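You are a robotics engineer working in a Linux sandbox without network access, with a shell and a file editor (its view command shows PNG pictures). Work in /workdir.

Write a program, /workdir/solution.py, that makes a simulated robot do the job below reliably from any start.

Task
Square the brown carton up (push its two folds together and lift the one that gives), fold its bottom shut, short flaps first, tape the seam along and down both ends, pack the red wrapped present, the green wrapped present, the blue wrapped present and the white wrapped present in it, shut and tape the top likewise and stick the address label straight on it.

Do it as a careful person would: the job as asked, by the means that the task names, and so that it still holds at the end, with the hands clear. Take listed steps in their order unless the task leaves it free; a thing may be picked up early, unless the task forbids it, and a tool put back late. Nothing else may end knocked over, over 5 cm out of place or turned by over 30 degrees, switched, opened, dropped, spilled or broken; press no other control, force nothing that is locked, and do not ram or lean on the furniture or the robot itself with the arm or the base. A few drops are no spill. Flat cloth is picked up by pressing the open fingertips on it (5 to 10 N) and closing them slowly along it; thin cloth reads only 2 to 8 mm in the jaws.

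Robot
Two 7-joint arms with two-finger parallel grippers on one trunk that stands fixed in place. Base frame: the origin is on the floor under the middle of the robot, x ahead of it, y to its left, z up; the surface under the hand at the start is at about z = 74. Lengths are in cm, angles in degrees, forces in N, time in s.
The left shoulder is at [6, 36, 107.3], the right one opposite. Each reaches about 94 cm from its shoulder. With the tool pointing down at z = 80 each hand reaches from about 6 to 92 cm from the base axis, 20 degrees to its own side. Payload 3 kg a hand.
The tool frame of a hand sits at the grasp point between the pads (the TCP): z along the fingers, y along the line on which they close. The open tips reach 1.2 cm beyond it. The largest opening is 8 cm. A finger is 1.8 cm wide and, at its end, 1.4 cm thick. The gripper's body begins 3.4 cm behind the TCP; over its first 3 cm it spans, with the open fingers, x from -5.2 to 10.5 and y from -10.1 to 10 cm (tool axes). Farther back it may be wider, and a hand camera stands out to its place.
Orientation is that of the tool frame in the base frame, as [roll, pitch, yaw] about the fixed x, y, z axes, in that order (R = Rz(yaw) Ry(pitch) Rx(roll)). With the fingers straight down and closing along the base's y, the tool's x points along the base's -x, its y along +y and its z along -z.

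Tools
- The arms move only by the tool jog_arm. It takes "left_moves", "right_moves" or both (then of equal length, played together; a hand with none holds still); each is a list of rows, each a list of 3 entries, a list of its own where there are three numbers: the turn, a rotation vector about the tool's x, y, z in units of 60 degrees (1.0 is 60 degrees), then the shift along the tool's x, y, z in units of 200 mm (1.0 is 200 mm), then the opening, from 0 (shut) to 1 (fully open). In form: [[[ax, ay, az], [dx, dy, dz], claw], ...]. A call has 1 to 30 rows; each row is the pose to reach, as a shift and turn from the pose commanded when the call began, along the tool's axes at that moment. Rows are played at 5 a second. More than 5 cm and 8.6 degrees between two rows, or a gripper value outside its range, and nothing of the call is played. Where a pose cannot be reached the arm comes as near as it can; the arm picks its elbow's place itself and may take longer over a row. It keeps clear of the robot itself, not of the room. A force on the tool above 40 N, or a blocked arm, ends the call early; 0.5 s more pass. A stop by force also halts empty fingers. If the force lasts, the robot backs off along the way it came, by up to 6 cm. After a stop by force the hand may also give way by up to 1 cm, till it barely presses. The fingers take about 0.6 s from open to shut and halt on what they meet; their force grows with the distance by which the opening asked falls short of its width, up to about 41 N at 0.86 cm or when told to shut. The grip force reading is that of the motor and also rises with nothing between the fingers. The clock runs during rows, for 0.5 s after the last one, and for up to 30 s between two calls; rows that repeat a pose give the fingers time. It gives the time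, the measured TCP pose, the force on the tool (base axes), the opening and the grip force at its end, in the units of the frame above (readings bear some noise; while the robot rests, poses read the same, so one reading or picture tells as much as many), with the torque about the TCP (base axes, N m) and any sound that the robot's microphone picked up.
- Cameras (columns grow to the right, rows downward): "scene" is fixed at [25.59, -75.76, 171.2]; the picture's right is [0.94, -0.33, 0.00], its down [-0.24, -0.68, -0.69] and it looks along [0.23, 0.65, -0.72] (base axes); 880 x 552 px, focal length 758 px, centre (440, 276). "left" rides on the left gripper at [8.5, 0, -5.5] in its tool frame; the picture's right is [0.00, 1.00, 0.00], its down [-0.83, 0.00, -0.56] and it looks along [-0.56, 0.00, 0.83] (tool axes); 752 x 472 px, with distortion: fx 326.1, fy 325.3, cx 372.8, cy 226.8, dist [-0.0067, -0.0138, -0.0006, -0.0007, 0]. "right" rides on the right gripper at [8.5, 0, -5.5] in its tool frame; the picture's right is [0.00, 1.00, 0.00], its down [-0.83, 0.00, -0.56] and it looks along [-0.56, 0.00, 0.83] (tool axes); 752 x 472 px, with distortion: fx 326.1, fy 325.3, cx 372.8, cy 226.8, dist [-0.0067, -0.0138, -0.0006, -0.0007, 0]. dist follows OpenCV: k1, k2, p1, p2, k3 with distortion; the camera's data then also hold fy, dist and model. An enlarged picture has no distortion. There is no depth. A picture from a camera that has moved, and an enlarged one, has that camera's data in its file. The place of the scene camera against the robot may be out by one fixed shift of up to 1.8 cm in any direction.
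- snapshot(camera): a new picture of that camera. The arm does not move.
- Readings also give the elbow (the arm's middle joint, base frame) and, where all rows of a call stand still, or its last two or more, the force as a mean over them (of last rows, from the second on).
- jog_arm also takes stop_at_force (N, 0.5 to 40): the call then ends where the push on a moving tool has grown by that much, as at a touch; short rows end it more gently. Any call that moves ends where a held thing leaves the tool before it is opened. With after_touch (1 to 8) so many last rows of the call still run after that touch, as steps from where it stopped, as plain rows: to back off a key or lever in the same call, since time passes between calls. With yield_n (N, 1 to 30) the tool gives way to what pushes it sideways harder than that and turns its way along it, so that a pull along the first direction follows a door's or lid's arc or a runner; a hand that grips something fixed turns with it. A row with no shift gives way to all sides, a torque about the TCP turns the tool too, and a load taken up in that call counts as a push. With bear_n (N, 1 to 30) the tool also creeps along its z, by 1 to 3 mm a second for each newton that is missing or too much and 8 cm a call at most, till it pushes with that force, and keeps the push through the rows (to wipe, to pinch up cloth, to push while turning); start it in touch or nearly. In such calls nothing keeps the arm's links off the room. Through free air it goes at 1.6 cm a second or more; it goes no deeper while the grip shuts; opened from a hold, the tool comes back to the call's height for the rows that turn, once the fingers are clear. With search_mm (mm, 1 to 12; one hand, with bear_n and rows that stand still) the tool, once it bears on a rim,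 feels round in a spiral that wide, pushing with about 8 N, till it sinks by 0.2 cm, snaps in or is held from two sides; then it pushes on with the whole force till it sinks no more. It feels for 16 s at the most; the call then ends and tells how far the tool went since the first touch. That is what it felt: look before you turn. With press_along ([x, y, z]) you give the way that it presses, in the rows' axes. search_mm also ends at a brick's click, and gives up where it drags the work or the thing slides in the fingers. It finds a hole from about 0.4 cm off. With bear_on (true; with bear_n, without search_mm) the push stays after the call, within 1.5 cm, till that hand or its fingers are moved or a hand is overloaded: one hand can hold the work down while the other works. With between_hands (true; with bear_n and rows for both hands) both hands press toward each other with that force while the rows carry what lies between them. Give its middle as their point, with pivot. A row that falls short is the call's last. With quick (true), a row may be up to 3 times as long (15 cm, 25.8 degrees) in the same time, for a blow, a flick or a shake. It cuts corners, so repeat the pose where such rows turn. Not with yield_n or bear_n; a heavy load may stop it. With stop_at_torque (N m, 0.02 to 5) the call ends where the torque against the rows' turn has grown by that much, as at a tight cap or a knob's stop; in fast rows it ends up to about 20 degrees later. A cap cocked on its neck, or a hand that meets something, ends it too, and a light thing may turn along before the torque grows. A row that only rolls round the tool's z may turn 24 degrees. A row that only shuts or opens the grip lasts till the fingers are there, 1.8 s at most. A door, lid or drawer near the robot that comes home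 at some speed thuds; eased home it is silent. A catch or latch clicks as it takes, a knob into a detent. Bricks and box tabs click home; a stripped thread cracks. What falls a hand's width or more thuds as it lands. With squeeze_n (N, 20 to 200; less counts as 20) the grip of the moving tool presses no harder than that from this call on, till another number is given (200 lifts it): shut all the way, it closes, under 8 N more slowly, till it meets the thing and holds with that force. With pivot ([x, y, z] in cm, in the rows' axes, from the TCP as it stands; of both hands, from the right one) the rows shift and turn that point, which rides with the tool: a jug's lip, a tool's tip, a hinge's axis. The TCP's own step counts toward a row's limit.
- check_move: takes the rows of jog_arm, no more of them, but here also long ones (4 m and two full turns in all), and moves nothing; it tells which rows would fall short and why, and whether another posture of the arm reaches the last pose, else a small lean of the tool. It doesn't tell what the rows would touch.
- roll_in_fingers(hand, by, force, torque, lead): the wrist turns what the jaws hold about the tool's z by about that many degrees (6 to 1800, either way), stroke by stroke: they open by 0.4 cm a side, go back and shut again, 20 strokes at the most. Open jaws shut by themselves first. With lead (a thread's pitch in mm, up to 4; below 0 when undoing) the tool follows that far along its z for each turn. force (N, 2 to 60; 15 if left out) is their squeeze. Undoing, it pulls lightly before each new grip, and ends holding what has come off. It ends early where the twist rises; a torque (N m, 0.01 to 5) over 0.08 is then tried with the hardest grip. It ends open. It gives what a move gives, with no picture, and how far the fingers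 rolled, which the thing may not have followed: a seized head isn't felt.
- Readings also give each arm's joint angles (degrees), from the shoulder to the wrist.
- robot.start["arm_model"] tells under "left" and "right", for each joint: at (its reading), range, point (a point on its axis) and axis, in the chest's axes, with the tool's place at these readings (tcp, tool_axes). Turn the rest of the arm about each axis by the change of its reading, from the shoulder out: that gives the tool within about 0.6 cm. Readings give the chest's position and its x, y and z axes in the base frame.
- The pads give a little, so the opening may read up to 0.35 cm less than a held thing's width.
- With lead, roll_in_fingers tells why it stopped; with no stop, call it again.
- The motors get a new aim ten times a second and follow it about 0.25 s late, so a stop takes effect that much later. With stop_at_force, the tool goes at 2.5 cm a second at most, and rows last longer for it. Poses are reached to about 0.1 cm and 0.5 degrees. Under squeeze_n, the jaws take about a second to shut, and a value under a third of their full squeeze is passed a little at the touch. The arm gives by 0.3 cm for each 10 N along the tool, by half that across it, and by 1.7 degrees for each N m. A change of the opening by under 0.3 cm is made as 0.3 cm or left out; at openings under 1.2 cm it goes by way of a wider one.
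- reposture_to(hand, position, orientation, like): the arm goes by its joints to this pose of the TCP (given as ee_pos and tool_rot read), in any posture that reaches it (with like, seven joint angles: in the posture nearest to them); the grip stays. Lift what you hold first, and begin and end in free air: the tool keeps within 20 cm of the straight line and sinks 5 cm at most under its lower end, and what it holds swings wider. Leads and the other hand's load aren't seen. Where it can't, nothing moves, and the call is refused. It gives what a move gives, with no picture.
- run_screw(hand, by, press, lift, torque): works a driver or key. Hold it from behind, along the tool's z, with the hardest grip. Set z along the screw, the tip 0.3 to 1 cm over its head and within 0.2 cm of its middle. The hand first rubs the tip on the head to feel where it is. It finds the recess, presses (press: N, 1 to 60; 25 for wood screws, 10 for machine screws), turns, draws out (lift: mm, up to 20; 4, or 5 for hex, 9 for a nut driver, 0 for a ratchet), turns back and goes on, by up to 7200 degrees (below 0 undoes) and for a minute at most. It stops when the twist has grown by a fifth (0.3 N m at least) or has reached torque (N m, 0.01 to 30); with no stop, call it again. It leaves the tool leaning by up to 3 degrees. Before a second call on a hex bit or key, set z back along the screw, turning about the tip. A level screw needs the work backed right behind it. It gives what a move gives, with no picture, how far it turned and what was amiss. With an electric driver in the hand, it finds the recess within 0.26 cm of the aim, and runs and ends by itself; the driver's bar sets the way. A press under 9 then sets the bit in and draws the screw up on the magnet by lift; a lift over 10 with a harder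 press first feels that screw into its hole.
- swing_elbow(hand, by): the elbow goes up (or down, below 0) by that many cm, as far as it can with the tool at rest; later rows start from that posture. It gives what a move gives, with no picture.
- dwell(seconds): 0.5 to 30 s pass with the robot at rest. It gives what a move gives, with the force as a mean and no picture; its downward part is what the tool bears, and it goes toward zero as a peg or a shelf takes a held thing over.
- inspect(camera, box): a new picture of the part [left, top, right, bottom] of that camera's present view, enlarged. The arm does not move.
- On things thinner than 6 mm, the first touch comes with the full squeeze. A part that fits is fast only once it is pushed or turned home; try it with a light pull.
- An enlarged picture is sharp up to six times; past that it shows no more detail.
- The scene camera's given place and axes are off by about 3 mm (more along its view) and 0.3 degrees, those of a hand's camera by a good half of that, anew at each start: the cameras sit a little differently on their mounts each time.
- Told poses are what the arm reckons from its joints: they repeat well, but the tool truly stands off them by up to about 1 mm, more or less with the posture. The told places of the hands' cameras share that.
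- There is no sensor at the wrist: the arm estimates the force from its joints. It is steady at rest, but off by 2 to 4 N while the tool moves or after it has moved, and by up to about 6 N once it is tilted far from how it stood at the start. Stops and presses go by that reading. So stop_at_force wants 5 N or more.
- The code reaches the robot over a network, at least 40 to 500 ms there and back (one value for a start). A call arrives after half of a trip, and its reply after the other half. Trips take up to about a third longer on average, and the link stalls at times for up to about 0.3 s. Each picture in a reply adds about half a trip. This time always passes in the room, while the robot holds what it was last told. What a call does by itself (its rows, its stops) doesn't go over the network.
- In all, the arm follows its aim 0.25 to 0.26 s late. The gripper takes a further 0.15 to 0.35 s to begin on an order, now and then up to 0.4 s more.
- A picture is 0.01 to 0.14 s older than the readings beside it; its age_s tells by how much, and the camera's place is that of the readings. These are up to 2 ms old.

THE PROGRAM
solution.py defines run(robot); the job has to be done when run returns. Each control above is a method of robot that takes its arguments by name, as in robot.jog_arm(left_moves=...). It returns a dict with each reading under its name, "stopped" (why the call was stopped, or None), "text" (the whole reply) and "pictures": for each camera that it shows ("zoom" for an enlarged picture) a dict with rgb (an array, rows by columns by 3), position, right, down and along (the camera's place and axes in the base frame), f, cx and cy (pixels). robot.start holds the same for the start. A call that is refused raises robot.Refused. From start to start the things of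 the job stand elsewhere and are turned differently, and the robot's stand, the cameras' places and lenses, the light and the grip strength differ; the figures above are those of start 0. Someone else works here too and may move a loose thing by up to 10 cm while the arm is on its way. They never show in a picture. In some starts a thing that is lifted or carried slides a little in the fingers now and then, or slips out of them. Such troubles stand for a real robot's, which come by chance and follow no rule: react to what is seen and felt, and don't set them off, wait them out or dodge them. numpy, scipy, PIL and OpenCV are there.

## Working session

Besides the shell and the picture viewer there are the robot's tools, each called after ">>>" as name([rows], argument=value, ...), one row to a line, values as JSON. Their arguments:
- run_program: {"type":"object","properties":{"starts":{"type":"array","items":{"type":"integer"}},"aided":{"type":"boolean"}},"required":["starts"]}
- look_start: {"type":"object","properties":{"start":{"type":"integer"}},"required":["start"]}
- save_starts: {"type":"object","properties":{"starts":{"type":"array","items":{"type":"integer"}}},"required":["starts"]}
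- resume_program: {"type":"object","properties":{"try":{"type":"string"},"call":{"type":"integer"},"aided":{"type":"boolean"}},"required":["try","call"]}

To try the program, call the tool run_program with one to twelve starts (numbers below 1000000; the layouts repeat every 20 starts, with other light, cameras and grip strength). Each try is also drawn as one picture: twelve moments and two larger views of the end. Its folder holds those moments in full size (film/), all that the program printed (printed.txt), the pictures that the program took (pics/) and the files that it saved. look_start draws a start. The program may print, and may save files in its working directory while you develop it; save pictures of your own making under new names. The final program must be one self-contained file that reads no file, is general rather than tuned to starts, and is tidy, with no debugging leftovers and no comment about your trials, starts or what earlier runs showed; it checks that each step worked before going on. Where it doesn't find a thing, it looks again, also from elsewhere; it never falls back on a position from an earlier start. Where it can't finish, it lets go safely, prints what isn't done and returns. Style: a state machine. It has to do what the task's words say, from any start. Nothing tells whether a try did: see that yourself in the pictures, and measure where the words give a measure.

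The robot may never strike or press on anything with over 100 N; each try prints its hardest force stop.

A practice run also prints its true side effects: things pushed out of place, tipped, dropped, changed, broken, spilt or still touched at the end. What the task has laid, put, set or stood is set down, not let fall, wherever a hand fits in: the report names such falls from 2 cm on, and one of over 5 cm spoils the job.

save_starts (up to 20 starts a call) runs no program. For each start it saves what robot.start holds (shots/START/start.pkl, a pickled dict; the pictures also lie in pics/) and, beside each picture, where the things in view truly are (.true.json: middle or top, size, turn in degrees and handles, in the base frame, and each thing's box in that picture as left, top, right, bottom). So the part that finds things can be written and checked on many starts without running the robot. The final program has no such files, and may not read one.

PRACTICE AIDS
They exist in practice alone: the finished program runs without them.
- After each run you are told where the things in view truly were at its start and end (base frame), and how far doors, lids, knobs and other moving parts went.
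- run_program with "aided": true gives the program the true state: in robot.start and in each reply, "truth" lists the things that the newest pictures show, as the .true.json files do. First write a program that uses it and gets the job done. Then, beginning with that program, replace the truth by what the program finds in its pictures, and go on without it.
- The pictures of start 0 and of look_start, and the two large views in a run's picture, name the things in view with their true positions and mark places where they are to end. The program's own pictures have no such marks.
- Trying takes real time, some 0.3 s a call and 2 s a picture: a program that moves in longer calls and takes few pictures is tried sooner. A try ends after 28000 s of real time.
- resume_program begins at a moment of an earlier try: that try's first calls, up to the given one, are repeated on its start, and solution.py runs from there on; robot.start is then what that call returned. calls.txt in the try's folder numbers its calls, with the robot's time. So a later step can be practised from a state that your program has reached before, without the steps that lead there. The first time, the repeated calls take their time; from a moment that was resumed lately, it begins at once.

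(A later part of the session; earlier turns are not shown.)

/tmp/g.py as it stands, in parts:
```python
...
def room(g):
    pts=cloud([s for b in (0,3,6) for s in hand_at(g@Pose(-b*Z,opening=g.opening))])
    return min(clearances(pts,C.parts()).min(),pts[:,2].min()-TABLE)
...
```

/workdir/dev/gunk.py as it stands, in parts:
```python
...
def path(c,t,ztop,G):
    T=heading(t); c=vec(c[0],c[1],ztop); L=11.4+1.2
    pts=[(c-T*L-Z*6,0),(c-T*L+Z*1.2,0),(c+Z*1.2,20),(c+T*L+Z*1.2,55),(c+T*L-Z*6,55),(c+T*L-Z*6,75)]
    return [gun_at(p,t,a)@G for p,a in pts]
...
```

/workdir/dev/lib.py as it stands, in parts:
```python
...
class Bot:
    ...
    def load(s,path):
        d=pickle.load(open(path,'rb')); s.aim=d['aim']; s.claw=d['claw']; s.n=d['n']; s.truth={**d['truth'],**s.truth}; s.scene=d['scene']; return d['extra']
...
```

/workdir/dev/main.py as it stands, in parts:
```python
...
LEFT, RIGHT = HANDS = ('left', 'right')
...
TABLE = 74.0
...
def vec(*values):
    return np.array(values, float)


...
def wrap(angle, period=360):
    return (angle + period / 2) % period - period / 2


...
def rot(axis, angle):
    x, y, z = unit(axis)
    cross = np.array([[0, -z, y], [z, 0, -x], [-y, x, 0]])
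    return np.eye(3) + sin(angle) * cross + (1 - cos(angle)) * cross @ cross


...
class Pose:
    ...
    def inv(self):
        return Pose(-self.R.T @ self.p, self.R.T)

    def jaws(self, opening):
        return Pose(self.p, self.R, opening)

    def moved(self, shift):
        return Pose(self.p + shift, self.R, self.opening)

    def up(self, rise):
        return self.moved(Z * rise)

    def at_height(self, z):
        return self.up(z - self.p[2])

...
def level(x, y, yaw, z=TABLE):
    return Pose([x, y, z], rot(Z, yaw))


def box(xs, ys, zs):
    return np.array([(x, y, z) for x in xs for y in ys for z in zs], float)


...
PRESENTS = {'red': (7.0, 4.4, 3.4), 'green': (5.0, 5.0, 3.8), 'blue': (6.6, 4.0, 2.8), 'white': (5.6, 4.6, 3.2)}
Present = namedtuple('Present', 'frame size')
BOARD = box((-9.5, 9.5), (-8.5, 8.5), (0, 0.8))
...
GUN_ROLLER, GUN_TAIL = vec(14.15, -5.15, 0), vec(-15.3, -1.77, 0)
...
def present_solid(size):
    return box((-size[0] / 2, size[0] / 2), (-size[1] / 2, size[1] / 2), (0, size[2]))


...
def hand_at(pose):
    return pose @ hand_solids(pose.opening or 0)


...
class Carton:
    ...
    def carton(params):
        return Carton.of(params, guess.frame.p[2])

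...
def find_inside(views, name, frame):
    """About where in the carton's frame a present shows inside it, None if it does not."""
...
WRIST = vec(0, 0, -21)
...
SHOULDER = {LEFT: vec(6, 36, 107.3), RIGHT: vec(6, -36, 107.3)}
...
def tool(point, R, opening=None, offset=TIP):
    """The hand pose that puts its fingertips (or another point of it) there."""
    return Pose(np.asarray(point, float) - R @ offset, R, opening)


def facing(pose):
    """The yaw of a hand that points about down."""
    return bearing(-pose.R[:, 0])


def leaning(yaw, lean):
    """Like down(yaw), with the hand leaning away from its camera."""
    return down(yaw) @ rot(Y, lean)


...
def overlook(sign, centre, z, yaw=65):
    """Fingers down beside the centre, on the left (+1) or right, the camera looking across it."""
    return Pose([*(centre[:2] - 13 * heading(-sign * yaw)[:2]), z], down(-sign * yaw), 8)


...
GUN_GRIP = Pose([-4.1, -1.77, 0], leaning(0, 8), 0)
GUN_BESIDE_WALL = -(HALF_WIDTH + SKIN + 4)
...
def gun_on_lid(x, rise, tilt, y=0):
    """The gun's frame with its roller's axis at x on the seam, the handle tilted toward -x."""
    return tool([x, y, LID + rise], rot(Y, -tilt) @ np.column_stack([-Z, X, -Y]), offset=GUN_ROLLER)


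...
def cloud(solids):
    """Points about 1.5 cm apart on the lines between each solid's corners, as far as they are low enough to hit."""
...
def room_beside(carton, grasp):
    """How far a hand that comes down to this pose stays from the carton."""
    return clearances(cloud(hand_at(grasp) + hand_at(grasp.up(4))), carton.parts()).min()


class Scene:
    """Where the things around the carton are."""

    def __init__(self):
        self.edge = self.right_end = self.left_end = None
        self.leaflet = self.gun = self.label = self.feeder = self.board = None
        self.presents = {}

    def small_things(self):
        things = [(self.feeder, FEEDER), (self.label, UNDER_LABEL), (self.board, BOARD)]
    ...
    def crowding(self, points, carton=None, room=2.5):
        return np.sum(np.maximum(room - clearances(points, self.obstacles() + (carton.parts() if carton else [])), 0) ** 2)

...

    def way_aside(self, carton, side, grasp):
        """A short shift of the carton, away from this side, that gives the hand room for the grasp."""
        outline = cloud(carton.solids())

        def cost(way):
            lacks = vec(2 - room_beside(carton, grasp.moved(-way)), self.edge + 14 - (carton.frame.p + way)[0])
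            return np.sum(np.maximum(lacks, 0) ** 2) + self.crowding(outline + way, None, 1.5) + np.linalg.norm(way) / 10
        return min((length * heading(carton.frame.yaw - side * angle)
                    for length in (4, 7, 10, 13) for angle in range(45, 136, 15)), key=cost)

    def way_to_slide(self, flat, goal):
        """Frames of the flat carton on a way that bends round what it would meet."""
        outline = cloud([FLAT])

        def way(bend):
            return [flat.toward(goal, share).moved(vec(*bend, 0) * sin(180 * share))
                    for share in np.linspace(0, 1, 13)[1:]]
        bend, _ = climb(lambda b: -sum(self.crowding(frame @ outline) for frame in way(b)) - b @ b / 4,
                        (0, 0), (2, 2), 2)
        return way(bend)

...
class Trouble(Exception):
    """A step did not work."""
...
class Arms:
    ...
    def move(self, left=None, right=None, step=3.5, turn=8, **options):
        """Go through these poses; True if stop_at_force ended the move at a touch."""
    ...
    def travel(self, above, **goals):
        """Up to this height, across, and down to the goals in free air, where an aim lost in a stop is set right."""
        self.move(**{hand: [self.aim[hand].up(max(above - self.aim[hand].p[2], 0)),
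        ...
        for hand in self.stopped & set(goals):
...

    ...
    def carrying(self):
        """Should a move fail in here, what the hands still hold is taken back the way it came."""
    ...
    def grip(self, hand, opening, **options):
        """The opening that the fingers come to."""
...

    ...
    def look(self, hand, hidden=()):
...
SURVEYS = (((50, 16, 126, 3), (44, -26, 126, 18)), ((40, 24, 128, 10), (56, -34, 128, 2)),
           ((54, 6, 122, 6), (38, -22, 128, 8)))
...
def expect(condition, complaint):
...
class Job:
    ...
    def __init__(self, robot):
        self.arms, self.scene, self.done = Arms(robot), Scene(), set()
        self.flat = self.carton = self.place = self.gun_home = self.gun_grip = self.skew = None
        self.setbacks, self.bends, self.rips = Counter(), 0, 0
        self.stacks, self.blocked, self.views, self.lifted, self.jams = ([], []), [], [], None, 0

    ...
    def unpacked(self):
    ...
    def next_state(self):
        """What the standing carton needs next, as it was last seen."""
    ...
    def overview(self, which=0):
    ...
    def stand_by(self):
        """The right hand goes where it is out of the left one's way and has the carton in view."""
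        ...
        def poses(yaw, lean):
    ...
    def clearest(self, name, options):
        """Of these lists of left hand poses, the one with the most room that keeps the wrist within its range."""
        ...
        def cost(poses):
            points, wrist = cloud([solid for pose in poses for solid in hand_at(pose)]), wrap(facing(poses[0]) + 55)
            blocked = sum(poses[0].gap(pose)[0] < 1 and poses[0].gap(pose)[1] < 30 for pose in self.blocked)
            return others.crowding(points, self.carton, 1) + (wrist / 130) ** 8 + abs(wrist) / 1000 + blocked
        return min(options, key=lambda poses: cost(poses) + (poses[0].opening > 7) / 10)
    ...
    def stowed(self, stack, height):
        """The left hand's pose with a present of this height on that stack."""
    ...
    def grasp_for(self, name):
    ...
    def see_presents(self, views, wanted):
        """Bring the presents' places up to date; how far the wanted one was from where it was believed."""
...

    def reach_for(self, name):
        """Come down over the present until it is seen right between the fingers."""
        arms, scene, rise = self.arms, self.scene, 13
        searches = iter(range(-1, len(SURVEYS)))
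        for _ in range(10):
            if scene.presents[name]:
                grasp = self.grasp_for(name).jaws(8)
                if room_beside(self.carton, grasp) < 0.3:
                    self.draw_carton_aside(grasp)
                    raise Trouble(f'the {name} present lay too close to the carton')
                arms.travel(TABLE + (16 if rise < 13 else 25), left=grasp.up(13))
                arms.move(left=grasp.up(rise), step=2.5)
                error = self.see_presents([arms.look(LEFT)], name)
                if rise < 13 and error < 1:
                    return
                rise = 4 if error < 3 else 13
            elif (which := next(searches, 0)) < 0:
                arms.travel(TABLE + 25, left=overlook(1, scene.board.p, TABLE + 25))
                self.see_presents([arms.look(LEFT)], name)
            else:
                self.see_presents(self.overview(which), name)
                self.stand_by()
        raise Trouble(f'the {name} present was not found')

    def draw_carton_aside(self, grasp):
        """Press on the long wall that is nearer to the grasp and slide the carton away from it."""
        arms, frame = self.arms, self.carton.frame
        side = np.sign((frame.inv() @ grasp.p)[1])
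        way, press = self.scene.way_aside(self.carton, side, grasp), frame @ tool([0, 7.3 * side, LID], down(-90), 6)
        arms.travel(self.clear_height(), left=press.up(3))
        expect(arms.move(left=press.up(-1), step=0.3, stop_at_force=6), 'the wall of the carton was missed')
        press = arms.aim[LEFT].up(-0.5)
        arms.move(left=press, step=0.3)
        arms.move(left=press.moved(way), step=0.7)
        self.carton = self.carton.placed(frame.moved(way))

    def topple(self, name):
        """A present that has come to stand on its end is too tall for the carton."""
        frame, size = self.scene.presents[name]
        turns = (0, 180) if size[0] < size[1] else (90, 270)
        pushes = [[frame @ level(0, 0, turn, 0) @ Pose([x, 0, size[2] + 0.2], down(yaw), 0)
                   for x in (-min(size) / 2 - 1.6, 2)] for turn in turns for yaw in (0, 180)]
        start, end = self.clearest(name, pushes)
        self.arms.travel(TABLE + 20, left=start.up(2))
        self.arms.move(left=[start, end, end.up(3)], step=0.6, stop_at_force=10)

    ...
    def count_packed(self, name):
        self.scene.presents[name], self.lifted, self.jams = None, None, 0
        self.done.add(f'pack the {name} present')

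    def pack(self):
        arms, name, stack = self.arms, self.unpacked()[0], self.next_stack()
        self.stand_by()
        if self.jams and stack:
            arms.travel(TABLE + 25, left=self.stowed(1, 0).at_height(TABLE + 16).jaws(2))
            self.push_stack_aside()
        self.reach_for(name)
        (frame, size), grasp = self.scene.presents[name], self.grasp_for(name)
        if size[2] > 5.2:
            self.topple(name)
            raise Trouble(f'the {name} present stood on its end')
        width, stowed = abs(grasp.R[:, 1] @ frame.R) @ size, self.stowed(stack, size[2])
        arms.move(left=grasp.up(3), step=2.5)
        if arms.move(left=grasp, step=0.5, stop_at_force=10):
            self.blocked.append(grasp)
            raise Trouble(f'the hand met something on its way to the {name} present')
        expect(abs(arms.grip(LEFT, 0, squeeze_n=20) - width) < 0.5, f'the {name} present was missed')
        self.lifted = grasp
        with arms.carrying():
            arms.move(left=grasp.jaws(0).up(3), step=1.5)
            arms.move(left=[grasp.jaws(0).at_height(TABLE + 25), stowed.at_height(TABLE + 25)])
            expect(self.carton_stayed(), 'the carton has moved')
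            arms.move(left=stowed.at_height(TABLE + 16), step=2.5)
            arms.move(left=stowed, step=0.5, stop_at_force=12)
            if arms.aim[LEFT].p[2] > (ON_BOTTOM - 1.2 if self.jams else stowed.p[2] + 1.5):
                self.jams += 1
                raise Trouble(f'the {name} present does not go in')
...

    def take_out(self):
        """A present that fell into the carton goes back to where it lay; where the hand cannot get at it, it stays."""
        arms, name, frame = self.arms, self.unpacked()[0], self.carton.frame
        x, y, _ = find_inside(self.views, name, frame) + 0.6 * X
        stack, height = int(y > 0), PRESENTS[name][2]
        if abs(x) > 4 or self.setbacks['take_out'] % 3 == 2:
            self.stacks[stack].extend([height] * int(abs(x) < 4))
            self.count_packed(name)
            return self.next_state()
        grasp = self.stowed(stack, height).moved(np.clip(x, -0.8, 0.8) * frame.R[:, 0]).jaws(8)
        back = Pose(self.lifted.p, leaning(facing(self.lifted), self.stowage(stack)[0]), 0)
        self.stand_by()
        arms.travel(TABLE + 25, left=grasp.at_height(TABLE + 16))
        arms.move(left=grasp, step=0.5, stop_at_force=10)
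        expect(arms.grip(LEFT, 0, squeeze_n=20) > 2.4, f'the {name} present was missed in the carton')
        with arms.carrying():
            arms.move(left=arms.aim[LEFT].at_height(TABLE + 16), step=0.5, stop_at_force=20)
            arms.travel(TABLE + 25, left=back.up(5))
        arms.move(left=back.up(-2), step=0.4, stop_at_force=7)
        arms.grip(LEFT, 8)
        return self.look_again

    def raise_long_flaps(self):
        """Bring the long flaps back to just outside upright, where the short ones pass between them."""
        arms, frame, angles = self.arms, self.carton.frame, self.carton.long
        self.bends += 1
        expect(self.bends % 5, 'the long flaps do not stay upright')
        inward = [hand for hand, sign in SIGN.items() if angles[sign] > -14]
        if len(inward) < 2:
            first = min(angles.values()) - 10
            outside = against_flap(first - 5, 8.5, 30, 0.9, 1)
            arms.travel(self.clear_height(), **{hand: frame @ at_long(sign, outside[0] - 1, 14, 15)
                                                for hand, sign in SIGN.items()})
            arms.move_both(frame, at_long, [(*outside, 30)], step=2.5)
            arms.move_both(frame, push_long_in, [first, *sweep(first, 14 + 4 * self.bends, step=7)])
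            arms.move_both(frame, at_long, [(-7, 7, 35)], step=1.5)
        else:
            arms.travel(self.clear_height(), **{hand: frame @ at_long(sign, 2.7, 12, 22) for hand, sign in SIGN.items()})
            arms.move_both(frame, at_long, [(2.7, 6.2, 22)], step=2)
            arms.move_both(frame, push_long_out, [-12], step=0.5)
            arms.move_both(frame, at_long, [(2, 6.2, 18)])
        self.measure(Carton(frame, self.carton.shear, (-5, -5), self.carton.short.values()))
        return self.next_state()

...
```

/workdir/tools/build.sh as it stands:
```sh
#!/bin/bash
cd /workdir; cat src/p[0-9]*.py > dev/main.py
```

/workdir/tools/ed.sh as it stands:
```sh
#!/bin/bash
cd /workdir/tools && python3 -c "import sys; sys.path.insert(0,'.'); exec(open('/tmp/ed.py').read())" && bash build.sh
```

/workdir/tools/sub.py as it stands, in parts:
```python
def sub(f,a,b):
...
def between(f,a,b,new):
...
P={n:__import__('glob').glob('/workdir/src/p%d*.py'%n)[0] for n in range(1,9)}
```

```bash
cd /workdir; cat > /tmp/ed.py <<'EOF'
from sub import *
between(P[6],"    def way_aside(","    def way_to_slide(",'''    def place_on_board(self, yaw, grip, size, carton):
        """The frame with the most room for a present that the left hand holds at this pose within it."""
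        def cost(place):
            solids = hand_at(place @ grip) + [place @ present_solid(size)]
            return self.crowding(cloud(solids), carton, 3) + wrist_strain(place @ grip)
        return min((level(*(self.board @ point)[:2], yaw + turn, TABLE + BOARD[-1, 2])
                    for point in box((-5.5, 0, 5.5), (-4.5, 0, 4.5), (0,)) for turn in (0, -45, 45)), key=cost)

''')
sub(P[6],'''class Scene:
''','''def wrist_strain(pose):
    """Small while the left wrist is well within its range."""
    turn = wrap(facing(pose) + 55)
    return (turn / 130) ** 8 + abs(turn) / 1000


class Scene:
''')
sub(P[8],'''            points, wrist = cloud([solid for pose in poses for solid in hand_at(pose)]), wrap(facing(poses[0]) + 55)
''','''            points = cloud([solid for pose in poses for solid in hand_at(pose)])
''')
sub(P[8],"others.crowding(points, self.carton, 1) + (wrist / 130) ** 8 + abs(wrist) / 1000 + blocked","others.crowding(points, self.carton, 1) + wrist_strain(poses[0]) + blocked")
between(P[8],"    def reach_for(","    def topple(",'''    def reach_for(self, name):
        """Come down over the present until it is seen right between the fingers; False if the carton is in the way."""
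        arms, scene, rise = self.arms, self.scene, 13
        searches = iter(range(-1, len(SURVEYS)))
        for _ in range(10):
            if scene.presents[name]:
                grasp = self.grasp_for(name).jaws(8)
                hemmed_in = room_beside(self.carton, grasp) < 0.3
                rise = 18 if hemmed_in else rise
                arms.travel(TABLE + (16 if rise < 13 else 25), left=grasp.up(max(rise, 13)))
                arms.move(left=grasp.up(rise), step=2.5)
                error = self.see_presents([arms.look(LEFT)], name)
                if rise != 13 and error < 1:
                    return not hemmed_in
                rise = 4 if error < 3 else 13
            elif (which := next(searches, 0)) < 0:
                arms.travel(TABLE + 25, left=overlook(1, scene.board.p, TABLE + 25))
                self.see_presents([arms.look(LEFT)], name)
            else:
                self.see_presents(self.overview(which), name)
                self.stand_by()
        raise Trouble(f'the {name} present was not found')

    def fetch_present(self, name):
        """It lies too close to the carton for an upright hand, so a leaning one takes it to the board."""
        frame, size = self.scene.presents[name]
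        way = self.clearest(name, [
            [frame @ level(0, 0, turn + skew, 0) @ tool(size[2] * Z, leaning(0, lean), 8, (back - 0.6) * Z)
             for back in (0, 3, 6, 14)]
            for turn in range(0, 360, 90) if abs(rot(Z, turn) @ size)[1] < 6
            for skew in (0, -20, 20) for lean in (0, -15, -30, 15, 30, 45)])
        self.arms.travel(TABLE + 25, left=way[-1])
        self.arms.move(left=way[0], step=0.5, stop_at_force=10)
        self.put_on_board(name, frame, size, way[-1].p - way[0].p + Z)

    def put_on_board(self, name, frame, size, way_out):
        """Grip the present that stands on this frame, take it out that way and set it down where the board has room."""
        arms, scene = self.arms, self.scene
        expect(arms.grip(LEFT, 0, squeeze_n=20) > 2.4, f'the {name} present was missed')
        held, opening = arms.aim[LEFT], min(arms.pose[LEFT].opening + 1.6, 8)
        scene.presents[name], grip = None, frame.inv() @ held
        place = scene.place_on_board(frame.yaw, grip.jaws(opening), size, self.carton)
        with arms.carrying():
            arms.move(left=[held.up(0.5), held.moved(way_out)], step=0.5, stop_at_force=20)
            arms.travel(TABLE + 25, left=place @ grip.up(5))
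        arms.move(left=place @ grip.up(-2), step=0.4, stop_at_force=7)
        arms.grip(LEFT, opening)
        scene.presents[name], self.lifted = Present(place, size), False

''')
sub(P[8],'''        self.reach_for(name)
        (frame, size), grasp''','''        if not self.reach_for(name):
            self.fetch_present(name)
            raise Trouble(f'the {name} present lay too close to the carton')
        (frame, size), grasp''')
sub(P[8],"        self.lifted = grasp\n","        self.lifted = True\n")
sub(P[8],"self.scene.presents[name], self.lifted, self.jams = None, None, 0","self.scene.presents[name], self.lifted, self.jams = None, False, 0")
sub(P[8],"([], []), [], [], None, 0","([], []), [], [], False, 0")
between(P[8],"    def take_out(","    def raise_long_flaps(",'''    def take_out(self):
        """A present that fell into the carton goes back to the board; where the hand cannot get at it, it stays."""
        name, frame = self.unpacked()[0], self.carton.frame
        x, y, _ = find_inside(self.views, name, frame) + 0.6 * X
        stack, size = int(y > 0), vec(*PRESENTS[name])
        if abs(x) > 4 or self.setbacks['take_out'] % 3 == 2:
            self.stacks[stack].extend([size[2]] * int(abs(x) < 4))
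            self.count_packed(name)
            return self.next_state()
        grasp = self.stowed(stack, size[2]).moved(np.clip(x, -0.8, 0.8) * frame.R[:, 0]).jaws(8)
        self.stand_by()
        self.arms.travel(TABLE + 25, left=grasp.at_height(TABLE + 16))
        self.arms.move(left=grasp, step=0.5, stop_at_force=10)
        under_hand = level(*grasp.p[:2], facing(grasp), grasp.p[2] + 0.6 - size[2])
        self.put_on_board(name, under_hand, size, (TABLE + 16 - self.arms.aim[LEFT].p[2]) * Z)
        return self.look_again

''')
EOF
tools/ed.sh; cat tools/sub.py; cat dev/mock.py | head -60; grep -n "" runs/065_start161/brief.txt | sed -n '/DROP gun/,$p' | cut -c1-220 | head -70
```

```text
def sub(f,a,b):
    s=open(f).read(); assert s.count(a)==1,(f,a,s.count(a)); open(f,'w').write(s.replace(a,b))
def between(f,a,b,new):
    s=open(f).read(); i=s.index(a); j=s.index(b,i+1) if b else len(s); open(f,'w').write(s[:i]+new+s[j:])
P={n:__import__('glob').glob('/workdir/src/p%d*.py'%n)[0] for n in range(1,9)}
"""Dry run of the job with a robot that does what it is told and finders that tell what is expected."""
import sys, pickle, glob, numpy as np, main as M
from main import *
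class Robot:
    class Refused(Exception): pass
    def __init__(s):
        s.pose={LEFT:Pose([46.7,27.7,108],down(0),8),RIGHT:Pose([40.9,-3.8,107],down(0),8)}; s.n=0; s.t=0; s.start=s.reply(); s.log=[]
    def reply(s):
        r={'stopped':None,'heard':'rip, rip'}
        for h in HANDS:
            r.update({h+'_ee_pos':s.pose[h].p,h+'_tool_rot':Rotation.from_matrix(s.pose[h].R).as_euler('xyz',degrees=True),h+'_opening':max(s.pose[h].opening,0.35),h+'_force':[0,0,0],h+'_moment':[0,0,0],h+'_grasp_force':30,h+'_joint angles':[0,0,10,0,0,0,0]})
        return r
    def jog_arm(s,**k):
        s.n+=1; p0=dict(s.pose)
        for h in HANDS:
            for row in k.get(h+'_moves',[]):
                T=p0[h]@Pose(np.array(row[1])*20,Rotation.from_rotvec(np.radians(np.array(row[0])*60)).as_matrix(),row[2]*8)
                g=s.pose[h].gap(T); assert g[0]<=5 and g[1]<=8.6,g
                s.pose[h]=T; s.log.append((h,T,s.state))
        s.t+=0.7+0.2*max(len(k.get(h+'_moves',[])) for h in HANDS)
        return s.reply()
    def dwell(s,seconds): s.t+=seconds; return s.reply()
    def reposture_to(s,**k): return s.reply()
def setup(path):
    d=pickle.load(open(path,'rb')); r=Robot(); job=Job(r); job.__dict__.update(d['job'])
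    sc=job.scene; sc.presents={n:p if isinstance(p,Present) or p is None else Present(p,vec(*PRESENTS[n])) for n,p in sc.presents.items()}
    true=dict(sc.presents); gun=sc.gun; label=sc.label
    Arms.look=lambda self,hand,hidden=(): None
    M.expect=lambda c,m: c or print('   (expect)',m)
    M.best_carton=lambda v,g: g[0]
    M.taped_share=lambda *a: 1
    M.find_gun=lambda v: gun; M.find_label=lambda v: label; M.find_label_on_lid=lambda v,g: g
    M.find_present=lambda v,n,*a: true[n]
    M.follow_flat_carton=lambda v,f: f; M.find_flat_carton=lambda v: job.scene.place_for_squaring(job.flat)
    M.find_lying_carton=lambda v,f: (*(f@vec(-7.5,0,0))[:2],f.yaw,70)
    return r,job
if __name__=='__main__':
    r,job=setup(sorted(glob.glob('/workdir/runs/059_start101/state_*.pkl'),key=lambda f:int(f.split('_')[-2]))[1])
    state=job.slide_carton
    for _ in range(40):
        r.state=state.__name__; print(r.state,r.n,round(r.t)); state=state()
        if not state: break
    print(job.done,r.n,r.t)
82:DROP gun at K [10.7,-17.3,22.0] o 0.0
83:TROUBLE #330 tape stopped in row 13 (right hand): the held thing left the tool
84:>look_again #332 t697 
85:>fetch_gun #332 t697 
86: #341 fallen [51.2,-36.5,78.4] x[0.82,0.44,0.37] z[-0.47,0.88,-0.02] true ([51.1, -36.6, 78.9], 27.0, 90) [337, 339, 341] 2s
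87:#346 ['pull_gun:1573', 'fetch_gun:1550'] stopped in row 6 (right hand): the force on the tool passed its limit at 43 N (the readings are from after the stop); the commande
88:TROUBLE #346 fetch_gun stopped in row 6 (right hand): the force on the tool passed its limit at 43 N (the readings are from after the stop)
89:>look_again #348 t734 
90:>fetch_gun #348 t734 
91: #357 fallen [52.3,-38.3,78.6] x[0.84,0.4,0.35] z[-0.43,0.9,0.0] true ([52.2, -38.4, 78.9], 26.0, 90) [353, 355, 357] 2s
92:TROUBLE #362 fetch_gun the tape gun had to be moved
93:>look_again #364 t771 
94:>fetch_gun #364 t771 
95: #374 fallen [54.4,-42.8,76.5] x[0.99,0.14,0.02] z[-0.02,0.04,1.0] true ([54.2, -42.8, 76.9], 8.0, 0) [370, 372, 374] 2s
96:>look_again #374 t786 
97: #377 carton [49.6,-22.0,5.1] z84 sh-3 L[42,42] S[90,90] m0.83 | err [0.1,0.1,0.0] 0.1 th87 [39,40,88,88]
98:>hold_flaps_shut #377 t793 
99: #381 carton [49.4,-22.0,4.1] z84 sh-3 L[90,90] S[90,90] m0.90 | err [-0.1,0.1,0.0] -0.9 th87 [90,89,90,90]
100:>take_gun #381 t801 
101:#385 ['grip_gun:1495', 'take_gun:1512'] armgap 1.6 body-j6
102:#386 ['grip_gun:1497', 'take_gun:1512'] armgap 1.4 body-j6
103:#387 ['grip_gun:1498', 'take_gun:1512'] armgap 1.4 body-j6
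104:>tape #388 t816 
105:#408 ['run_tape:1670', 'tape:1646'] right hand out of reach, approached as far as the arm can:row 21 (row 21: the arm would meet the robot's body; short by 0.8 cm and 2.0 degrees) r[29,10,-15]
106:#409 ['carry_gun:1641', 'put_gun_back:1683'] stopped in row 2 (right hand): the force on the tool passed its limit at 53 N (the readings are from after the stop); the commande
107:TROUBLE #409 tape stopped in row 2 (right hand): the force on the tool passed its limit at 53 N (the readings are from after the stop)
108:>look_again #411 t868 
109:>fetch_gun #411 t868 
110:#412 ['overview:1266', 'see_fallen_gun:1520'] heard:snap, thud, thud
111: #427 fallen NONE true ([28.8, -23.5, 97.2], 11.0, 93) [423, 425, 427] 2s
112:TROUBLE #427 fetch_gun the tape gun was not found
113:>look_again #427 t890 
114:>fetch_gun #427 t890 
115:TROUBLE #436 fetch_gun the tape gun was not found
116:>look_again #436 t901 
117:>fetch_gun #436 t901 
118:TROUBLE #445 fetch_gun the tape gun was not found
119:>look_again #445 t909 
120:>fetch_gun #445 t909 
121:TROUBLE #454 fetch_gun the tape gun was not found
122:>look_again #454 t917 
123:>fetch_gun #454 t917 
124:TROUBLE #463 fetch_gun the tape gun was not found
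125:>look_again #463 t924 
126:>fetch_gun #463 t924 
127:TROUBLE #472 fetch_gun the tape gun was not found
128:>look_again #472 t932 
129: #476 carton [50.1,-22.0,4.0] z84 sh-2 L[91,92] S[90,90] m0.87 | err [0.0,0.1,0.0] 0.0 th87 [90,90,90,90]
130:>hold_flaps_shut #476 t938 
131: #480 carton [50.1,-22.1,2.1] z84 sh-3 L[90,88] S[90,90] m0.82 | err [0.0,0.0,0.0] -1.9 th87 [90,90,90,90]
132:>take_gun #480 t945 
133:TROUBLE #480 take_gun the tape gun is lost
134:>look_again #483 t952 
135: #486 carton [50.1,-22.1,4.2] z84 sh-3 L[90,92] S[90,90] m0.89 | err [-0.0,0.1,0.0] 0.2 th87 [90,90,90,90]
136:>hold_flaps_shut #486 t955 
137: #490 carton [50.1,-22.1,2.3] z84 sh-3 L[90,88] S[90,90] m0.83 | err [0.0,0.0,0.0] -1.7 th87 [90,90,90,90]
138:>take_gun #490 t963 
139:TROUBLE #490 take_gun the tape gun is lost
140:>look_again #492 t968 
141: #495 carton [50.0,-22.0,4.2] z84 sh-3 L[90,92] S[90,90] m0.83 | err [-0.0,0.1,0.0] 0.2 th87 [90,90,90,90]
142:>hold_flaps_shut #495 t971 
143: #499 carton [50.1,-22.1,2.2] z84 sh-3 L[90,88] S[90,90] m0.83 | err [-0.0,0.0,0.0] -1.8 th87 [90,90,90,90]
144:>take_gun #499 t979 
145:TROUBLE #499 take_gun the tape gun is lost
146:>look_again #501 t984 
147:END #501 t984 real2215 elbow41/54 margin(1, 'rJ4#408') done8
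```

```bash
cd /workdir; grep -n "^#3[89][0-9]\|^#40[0-9]\|^#41[01]" runs/065_start161/log.txt | cut -c1-250 | tail -26; grep -n "carton \[" runs/065_start161/brief.txt | cut -c1-100 | sed -n '1,30p'
```

```text
487:#386 t811  grip_gun:1497 take_gun:1512 | r[50.4,-45.1,77.0] F[1,1,1] o5.96 g0 q[6,25,-15,139,9,25,-24] armgap 1.4 body-j6
489:#387 t813  grip_gun:1498 take_gun:1512 | r[50.4,-45.1,77.0] F[2,1,1] o2.2 g43 q[6,25,-15,139,9,25,-24] armgap 1.4 body-j6
491:#388 t816  take_gun:1513 | r[53.5,-48.6,85.3] F[2,2,-5] o2.2 g43 q[-22,40,-6,98,31,98,-42]
493:#389 t820  carry_gun:1641 run_tape:1657 roller[14.09,-11.79,-6.01]FK[1,2,-3]M[-0.33,-0.38,0.4] | r[67.6,-32.6,96.8] F[1,2,-3] o2.2 g43 q[-19,46,2,92,78,110,42]
494:#390 t822  run_tape:1658 tape:1646 roller[13.25,0.02,-5.94]FK[4,3,-5]M[-0.24,-0.32,0.69] | r[66.0,-20.8,96.9] F[4,3,-5] o2.2 g43 q[-11,40,5,103,84,100,38]
495:#391 t827  roll_on_wall:1611 run_tape:1660 roller[11.64,-0.07,-0.18]FK[9,2,-4]M[-0.1,-1.42,0.51] | r[65.2,-20.9,102.4] F[9,2,-4] o2.24 g43 q[-12,32,6,107,85,101,44] heard:rip, snap, rip, rip
496:#392 t828  roll_on_wall:1613 run_tape:1660 roller[12.4,-0.02,-0.48]FK[2,2,-5]M[-0.12,-0.39,0.34] | r[65.1,-20.9,102.3] F[2,2,-5] o2.2 g43 q[-12,32,6,107,85,101,41]
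497:#393 t829  roll_onto_lid:1622 run_tape:1661 roller[12.38,0.0,2.61]FK[4,2,-7]M[-0.04,-0.25,0.51] | r[65.2,-20.9,105.4] F[4,2,-7] o2.2 g43 q[-12,29,6,107,86,101,44]
498:#394 t831  roll_onto_lid:1624 run_tape:1661 roller[9.98,-0.03,2.62]FK[4,3,-5]M[-0.16,-0.36,0.61] | r[62.8,-21.1,105.4] F[3,3,-5] o2.2 g42 q[-13,26,6,113,85,102,42]
499:#395 t834  roll_onto_lid:1627 run_tape:1661 roller[9.94,0.04,1.18]FK[3,2,-3]M[-0.31,-0.3,0.5] | r[62.8,-21.0,104.0] F[2,2,-3] o2.2 g43 q[-13,27,6,112,85,101,41] stopped in row 9 (right hand): the force on the tool changed by as much as was asked;
500:#396 t834  run_tape:1662 tape:1646 | l[43.0,-22.7,85.9] F[1,-2,7] o4.84 g0 q[51,38,10,98,-30,41,85]
501:#397 t835  roll_on_lid:1634 run_tape:1663 roller[9.96,0.04,1.15]FK[3,3,7]M[-0.23,-0.15,0.41] | r[62.8,-21.0,103.9] F[3,3,7] o2.2 g43 q[-13,28,6,112,85,101,41]
502:#398 t836  roll_on_lid:1634 run_tape:1663 roller[8.09,0.03,1.18]FK[4,1,4]M[-0.06,-0.15,0.53] | r[60.8,-21.2,104.0] F[4,2,4] o2.2 g43 q[-13,25,6,116,84,102,39] heard:rip
503:#399 t838  roll_on_lid:1634 run_tape:1663 roller[4.1,0.05,1.17]FK[4,1,5]M[-0.12,-0.24,0.47] | r[56.8,-21.4,104.0] F[4,1,5] o2.2 g43 q[-14,20,6,124,83,102,36] heard:rip
504:#400 t841  run_tape:1665 tape:1646 | l[42.6,-16.5,88.8] F[1,0,0] o4.88 g0 q[47,27,10,112,-30,38,84]
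505:#401 t845  run_tape:1666 tape:1646 | l[53.6,-9.5,96.0] F[0,0,2] o4.88 g0 q[-3,28,47,116,-2,27,-47]
506:#402 t847  roll_on_lid:1634 run_tape:1667 roller[1.04,0.12,1.16]FK[5,3,4]M[0.05,-0.18,0.76] | r[52.2,-21.8,104.2] F[4,3,4] o2.2 g43 q[-15,14,5,132,82,104,28] heard:rip
507:#403 t849  roll_on_lid:1634 run_tape:1667 roller[-1.82,0.01,1.17]FK[5,2,6]M[-0.17,-0.49,0.49] | r[47.6,-22.1,104.3] F[5,2,6] o2.2 g43 q[-16,9,4,140,79,105,21] heard:rip
508:#404 t852  roll_on_lid:1634 run_tape:1667 roller[-5.71,0.08,1.15]FK[4,2,2]M[0.02,-0.63,0.56] | r[40.4,-22.6,104.0] F[4,2,2] o2.2 g43 q[-17,0,3,151,75,107,6] heard:rip, rip
509:#405 t854  roll_on_lid:1634 run_tape:1667 roller[-8.67,0.03,1.1]FK[3,2,5]M[-0.08,-0.76,0.48] | r[34.9,-23.0,103.2] F[3,2,5] o2.2 g43 q[-19,-5,1,159,70,107,-5] heard:rip, rip
510:#406 t856  run_tape:1668 tape:1646 | l[54.1,-17.5,87.0] F[1,1,2] o4.88 g0 q[15,44,34,102,-12,22,-38]
511:#407 t858  run_tape:1669 tape:1646 | l[54.1,-17.4,85.9] F[-3,4,14] o4.86 g0 q[15,45,34,102,-12,21,-38]
512:#408 t863  run_tape:1670 tape:1646 roller[-12.72,-0.06,0.72]FK[30,8,-15]M[-0.25,0.67,0.68] | r[24.0,-23.7,98.7] F[29,10,-15] o2.33 g43 q[-38,-11,14,173,58,106,-41] right hand out of reach, approached as far as the arm can:row 21 (row 21: the arm 
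514:#409 t864  carry_gun:1641 put_gun_back:1683 roller[-12.57,-1.18,0.69]FK[3,2,-5]M[-0.26,-0.08,0.55] | r[24.2,-24.4,98.7] F[3,2,-5] o2.22 g43 q[-38,-12,13,173,57,106,-40] stopped in row 2 (right hand): the force on the tool passed its limit at 53 N
517:#410 t867  let_go:1977 | l[54.0,-14.8,91.3] F[1,0,2] o4.88 g0 q[9,37,39,107,-9,24,-40]
518:#411 t868  let_go:1977 | l[54.0,-14.9,95.9] F[1,1,1] o4.88 g0 q[6,33,42,107,-7,29,-41]
12: #38 carton [48.5,-12.1,91.6] z91 sh20 L[-4,-4] S[0,0] m0.78 | err [-0.0,-0.3,0.0] 1.6 th75 [0,-4
14: #47 carton [48.8,-12.1,92.1] z91 sh6 L[-4,-2] S[62,62] m0.75 | err [0.1,-0.4,0.0] 1.1 th90 [0,-4
16: #55 carton [50.3,-12.6,21.0] z91 sh6 L[0,-5] S[60,62] m0.75 | err [-0.1,0.1,0.0] -0.0 th87 [0,-5
18: #72 carton [50.8,-12.4,21.4] z91 sh4 L[54,54] S[87,88] m0.78 | err [-0.0,0.3,0.0] -0.6 th88 [50,
20: #76 carton [50.7,-12.3,21.6] z91 sh2 L[89,90] S[90,90] m0.82 | err [0.0,0.4,0.0] -0.4 th88 [89,8
24: #117 carton [50.9,-12.6,24.4] z91 sh4 L[93,90] S[90,91] m0.82 | err [-0.1,0.1,0.0] 0.4 th87 [90,
28: #130 carton [51.3,-12.4,24.7] z84 sh-3 L[2,1] S[8,-3] m0.85 | err [0.4,0.2,0.0] -0.3 th87 [0,1,0
30: #137 carton [51.2,-12.2,24.5] z84 sh-3 L[-65,-68] S[8,-2] m0.78 | err [0.4,0.2,0.0] 0.5 th87 [-6
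33: #150 carton [51.4,-12.2,24.4] z84 sh-2 L[-65,-66] S[7,-2] m0.79 | err [0.5,0.1,0.0] 0.4 th87 [-6
34: #158 carton [51.3,-12.2,24.5] z84 sh-3 L[-65,-66] S[6,-2] m0.77 | err [0.4,0.1,0.0] 0.5 th87 [-6
38: #171 carton [51.4,-12.2,24.4] z84 sh-2 L[-65,-65] S[6,-2] m0.80 | err [0.5,0.1,0.0] 0.4 th87 [-6
39: #177 carton [51.3,-12.2,24.5] z84 sh-3 L[-66,-68] S[6,-2] m0.79 | err [0.4,0.1,0.0] 0.5 th87 [-6
44: #190 carton [51.4,-12.2,24.4] z84 sh-2 L[-66,-68] S[6,-2] m0.79 | err [0.5,0.1,0.0] 0.4 th87 [-6
49: #198 carton [51.3,-12.2,24.5] z84 sh-3 L[-65,-68] S[6,-2] m0.78 | err [0.4,0.1,0.0] 0.5 th87 [-6
52: #209 carton [51.3,-12.2,24.5] z84 sh-3 L[-65,-68] S[6,-2] m0.78 | err [0.4,0.1,0.0] 0.5 th87 [-6
57: #222 carton [51.4,-12.2,24.4] z84 sh-2 L[-65,-68] S[4,-2] m0.78 | err [0.5,0.1,0.0] 0.4 th87 [-6
58: #228 carton [51.3,-12.2,24.5] z84 sh-3 L[-65,-68] S[6,-2] m0.77 | err [0.4,0.1,0.0] 0.5 th87 [-6
64: #244 carton [51.3,-12.2,24.5] z84 sh-3 L[-65,-68] S[6,-2] m0.77 | err [0.4,0.1,0.0] 0.5 th87 [-6
67: #262 carton [51.5,-12.1,24.4] z84 sh-2 L[-65,-68] S[4,-2] m0.80 | err [0.5,0.1,0.0] 0.4 th87 [-6
68: #268 carton [51.3,-12.2,24.5] z84 sh-3 L[-66,-68] S[6,-2] m0.78 | err [0.4,0.1,0.0] 0.5 th87 [-6
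70: #275 carton [51.3,-12.2,24.3] z84 sh-2 L[-6,-8] S[6,-2] m0.81 | err [0.4,0.1,0.0] 0.3 th87 [-8,-
72: #283 carton [49.6,-21.6,89.9] z84 sh-3 L[-5,-8] S[2,0] m0.71 | err [0.1,0.1,0.0] -0.1 th87 [-8,-
73: #292 carton [49.4,-21.4,89.8] z84 sh0 L[-2,-11] S[63,63] m0.67 | err [0.1,0.3,0.0] -0.2 th87 [-8
75: #300 carton [49.1,-22.3,9.6] z84 sh-2 L[-8,-6] S[62,58] m0.71 | err [0.0,0.1,0.0] 0.6 th87 [-8,-
77: #317 carton [49.6,-22.1,4.5] z84 sh-3 L[42,42] S[84,88] m0.80 | err [-0.0,0.1,0.0] -0.5 th87 [39
79: #321 carton [49.5,-22.1,3.8] z84 sh-3 L[90,90] S[90,90] m0.90 | err [-0.1,0.0,0.0] -1.2 th87 [90
97: #377 carton [49.6,-22.0,5.1] z84 sh-3 L[42,42] S[90,90] m0.83 | err [0.1,0.1,0.0] 0.1 th87 [39,4
99: #381 carton [49.4,-22.0,4.1] z84 sh-3 L[90,90] S[90,90] m0.90 | err [-0.1,0.1,0.0] -0.9 th87 [90
129: #476 carton [50.1,-22.0,4.0] z84 sh-2 L[91,92] S[90,90] m0.87 | err [0.0,0.1,0.0] 0.0 th87 [90,
131: #480 carton [50.1,-22.1,2.1] z84 sh-3 L[90,88] S[90,90] m0.82 | err [0.0,0.0,0.0] -1.9 th87 [90
```

```bash
cd /workdir; cat tools/plan.py; cd dev; time python3 ../tools/plan.py 2>&1 | cut -c1-250
```

```text
import sys,time,pickle; sys.path.insert(0,'/workdir/dev')
import kin, lib, numpy as np
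from main import *
W=pickle.load(open('/workdir/dev/scenes2.pkl','rb'))
L=lambda P: lib.Pose(P.p,P.R)
last={}
b0=Scene.best_place
def bp(self,poses,solids,yaws,wish,*a):
    p=b0(self,poses,solids,yaws,wish,*a); pts=level(*p,0)@cloud(solids + [solid for _, pose in poses for solid in hand_at(pose)]); c=clearances(pts,self.obstacles())
    names=['feed','lab','board','gh','groll','gnose']+list(self.presents)+['wall','leaf']
    r=[np.linalg.norm(level(*p,0)@P@(-21*Z)-SHOULDER[h]) for h,P in poses]
    last['s']='%s c%.1f %s r%.0f-%.0f'%(str(p.round().astype(int).tolist()).replace(' ',''),c.min(),names[c.argmin()],min(r),max(r)); return p
Scene.best_place=bp
if __name__=='__main__':
  for n,(s,f) in sorted(W.items()):
    t=time.time(); p=s.place_for_squaring(f); o=['%d e%.0f'%(n,s.edge)]; p=p.p
    for z in (ON_FLAPS,ON_BOTTOM):
        if z==ON_BOTTOM: s.presents={}
        F=s.place_for_taping(z,p); p=F.p
        o+=['|',last['s'],'tail%.1f'%np.hypot(*(F@gun_on_lid(-13.2,-1.8,66)@GUN_TAIL-SHOULDER[RIGHT])[:2])]
        if z==ON_FLAPS:
            h=F.at_height(0)@squeeze_wall(1,92.5,90,0); o+=['az%.0f'%(bearing(h@WRIST-SHOULDER[LEFT])-bearing(h.R[:,2]))]
    print(*o,flush=True)
0 e34 | [57,-4,8] c2.3 leaf r31-73 tail29.4 az69 | [57,5,0] c2.4 leaf r36-73 tail42.6
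1 e29 | [50,-13,21] c0.8 leaf r29-73 tail12.5 az38 | [45,-26,28] c2.6 groll r37-72 tail9.7
2 e35 | [61,-1,0] c2.2 leaf r33-74 tail38.7 az83 | [58,-2,0] c2.4 leaf r33-72 tail36.6
3 e44 | [61,0,0] c2.4 blue r34-74 tail39.3 az84 | [59,1,0] c7.7 board r35-74 tail39.6
4 e34 | [61,-7,1] c2.3 leaf r32-74 tail32.5 az75 | [49,-15,26] c5.0 leaf r34-75 tail9.5
5 e34 | [51,-13,21] c2.3 leaf r30-73 tail12.6 az38 | [49,-25,24] c2.3 groll r37-75 tail9.5
6 e29 | [53,-14,15] c1.8 leaf r29-73 tail15.5 az47 | [46,-25,28] c3.9 groll r37-73 tail9.5
7 e39 | [63,-10,0] c2.4 feed r32-75 tail31.6 az74 | [60,-1,0] c3.1 board r35-74 tail38.1
8 e30 | [52,-16,17] c2.1 leaf r29-72 tail12.3 az41 | [52,-22,13] c2.1 leaf r32-73 tail9.5
9 e39 | [54,-17,18] c2.4 groll r32-76 tail13.4 az40 | [54,-26,9] c2.5 gh r34-75 tail10.8
10 e39 | [54,-14,19] c2.4 groll r32-75 tail15.1 az42 | [61,-7,0] c2.6 board r34-74 tail33.2
11 e29 | [52,-13,21] c2.2 leaf r31-74 tail13.4 az38 | [47,-11,28] c2.1 leaf r33-73 tail9.7
12 e34 | [52,-14,21] c2.4 leaf r31-74 tail12.4 az37 | [49,-14,24] c1.9 leaf r33-73 tail9.7
13 e29 | [51,2,21] c2.5 board r31-74 tail26.0 az60 | [54,7,4] c2.4 board r35-72 tail41.7
14 e34 | [57,1,6] c2.3 lab r32-73 tail35.7 az78 | [54,7,5] c2.4 leaf r35-73 tail41.0
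15 e29 | [55,-7,16] c1.5 groll r31-75 tail21.7 az55 | [48,-12,28] c2.5 groll r34-74 tail9.8
16 e30 | [53,-14,21] c2.4 groll r32-75 tail13.3 az38 | [46,-26,28] c3.9 groll r37-73 tail9.7
17 e24 | [50,-12,20] c1.6 groll r29-72 tail13.0 az39 | [48,-14,19] c2.0 leaf r30-71 tail10.8
18 e29 | [49,-3,21] c1.8 leaf r28-72 tail20.6 az51 | [52,3,0] c2.1 leaf r31-68 tail39.4
19 e29 | [51,-11,19] c0.9 leaf r28-72 tail14.6 az43 | [50,4,0] c2.1 leaf r31-66 tail40.1
real	1m1.181s
user	1m0.723s
sys	0m0.493s
```

```bash
cd /workdir/dev; cat > /tmp/a.py <<'EOF'
import sys,glob,pickle,re; sys.path.insert(0,'/workdir/dev')
from main import *
for run in sorted(glob.glob('/workdir/runs/06[45]_*')):
    o=[run[-12:]]
    for f in sorted(glob.glob(run+'/state_*.pkl'),key=lambda f:int(f.split('_')[-2])):
        d=pickle.load(open(f,'rb'))
        if d['state']=='take_gun' :
            j=d['job']; F=j['carton'].frame; P=j['place']
            def ev(F):
                g=F@gun_on_lid(-13.2,-1.8,66)
                r=min(np.linalg.norm(F@gun_on_lid(*a)@GUN_GRIP@WRIST-SHOULDER[RIGHT]) for a in ((-13.2,-1.8,66),(-12,-5,66),(-15,-5,30),(-13.2,1.2,55),(-15,-4,10,GUN_BESIDE_WALL)))
                return r,np.hypot(*(g@GUN_TAIL-SHOULDER[RIGHT])[:2])
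            s='%s[%.0f,%.0f,%.0f] d[%.1f,%.1f,%.0f] r%.0f>%.0f t%.0f>%.0f'%('B' if F.p[2]>88 else 'T',*P.p[:2],P.yaw,*(F.p-P.p)[:2],F.yaw-P.yaw,ev(P)[0],ev(F)[0],ev(P)[1],ev(F)[1])
            if len(o)<2 or s[0]!=o[-1][0]: o.append(s)
    q=[int(m) for l in open(run+'/log.txt') if 'run_tape' in l for m in re.findall(r'\| r\[.*?q\[-?\d+,-?\d+,-?\d+,(\d+)',l)]
    print(*o,'J4',max(q or [0]))
EOF
python3 /tmp/a.py
```

```text
064_start140 B[57,-4,8] d[-0.8,0.3,-0] r31>30 t29>30 T[54,3,8] d[0.1,-0.1,0] r33>33 t35>34 J4 166
064_start141 B[47,-16,21] d[0.4,-0.2,1] r27>28 t8>8 J4 169
064_start142 B[60,-2,2] d[-0.5,0.2,0] r32>32 t36>36 T[58,-2,0] d[-0.4,-0.8,1] r32>32 t36>35 J4 163
064_start143 B[60,-1,0] d[1.4,-0.0,-1] r33>34 t39>40 T[59,-3,0] d[-0.7,-1.0,-0] r34>33 t37>35 J4 162
064_start144 B[52,-18,21] d[-0.4,-0.2,1] r32>33 t10>10 J4 158
064_start145 B[51,-9,21] d[-0.4,0.2,1] r30>30 t16>16 T[50,-22,19] d[-1.6,-0.5,1] r33>32 t7>6 J4 165
064_start146 B[50,-15,21] d[-0.6,-0.1,1] r30>30 t11>10 T[50,-21,19] d[-0.0,-0.5,-1] r32>32 t8>8 J4 164
064_start147 B[59,-6,6] d[-0.1,0.0,1] r31>31 t30>29 T[58,-4,3] d[-2.0,-0.6,2] r33>31 t33>31 J4 166
064_start148 B[50,-16,21] d[-0.2,0.3,1] r30>30 t10>10 J4 163
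064_start149 B[54,-17,16] d[0.2,0.7,-0] r31>31 t14>14 T[54,-22,9] d[-0.4,-0.5,-1] r32>31 t13>12 J4 163
064_start150 B[54,-14,18] d[-0.8,0.7,0] r31>31 t15>15 T[60,-8,0] d[-0.9,-0.3,1] r33>32 t32>31 J4 163
064_start151 B[51,-13,21] d[-0.6,-0.1,1] r30>30 t13>12 T[47,-15,28] d[-0.4,-0.4,-1] r33>32 t8>7 J4 162
065_start161 B[50,-12,21] d[0.3,0.1,1] r29>30 t13>13 T[49,-21,9] d[0.7,-0.9,-6] r27>25 t10>12 J4 173
065_start162 B[60,-1,0] d[-0.5,0.4,0] r33>33 t38>38 T[57,-2,0] d[-0.5,-0.6,0] r32>32 t36>36 J4 163
065_start164 B[54,-17,20] d[0.5,0.1,1] r33>34 t13>13 J4 157
065_start165 B[51,-11,21] d[0.6,0.1,-0] r30>30 t14>15 T[52,-23,13] d[-0.3,-0.1,0] r32>32 t10>9 J4 163
065_start166 B[52,-15,18] d[1.7,-4.7,-1] r30>32 t13>11 T[46,-25,28] d[-0.2,-0.5,0] r36>36 t10>10 J4 160
065_start168 B[52,-16,16] d[-0.2,-0.4,0] r29>29 t12>12 T[52,-23,13] d[-0.1,-0.4,-2] r32>31 t9>10 J4 166
065_start169 B[54,-17,18] d[0.9,0.5,-1] r32>33 t13>15 T[54,-26,9] d[-0.3,0.0,2] r33>34 t11>10 J4 160
065_start172 B[54,-6,14] d[-0.8,0.2,1] r29>29 t23>22 T[56,2,0] d[-0.9,0.6,3] r33>33 t40>38 J4 168
065_start173 B[54,1,14] d[-0.4,0.2,-0] r31>30 t29>30 T[54,7,3] d[-0.2,-0.4,-2] r34>34 t42>43 J4 166
065_start176 B[53,-14,21] d[0.2,0.1,-0] r32>32 t14>14 T[46,-25,28] d[-0.0,-0.7,-0] r36>36 t10>10 J4 161
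065_start177 B[51,-12,20] d[0.3,0.7,-1] r30>29 t14>15 T[48,-14,21] d[-0.0,-0.8,-1] r30>29 t10>10 J4 166
065_start179 B[48,-7,21] d[-0.9,0.8,0] r26>26 t16>16 T[50,4,0] d[-0.9,0.1,1] r30>29 t40>39 J4 173
```

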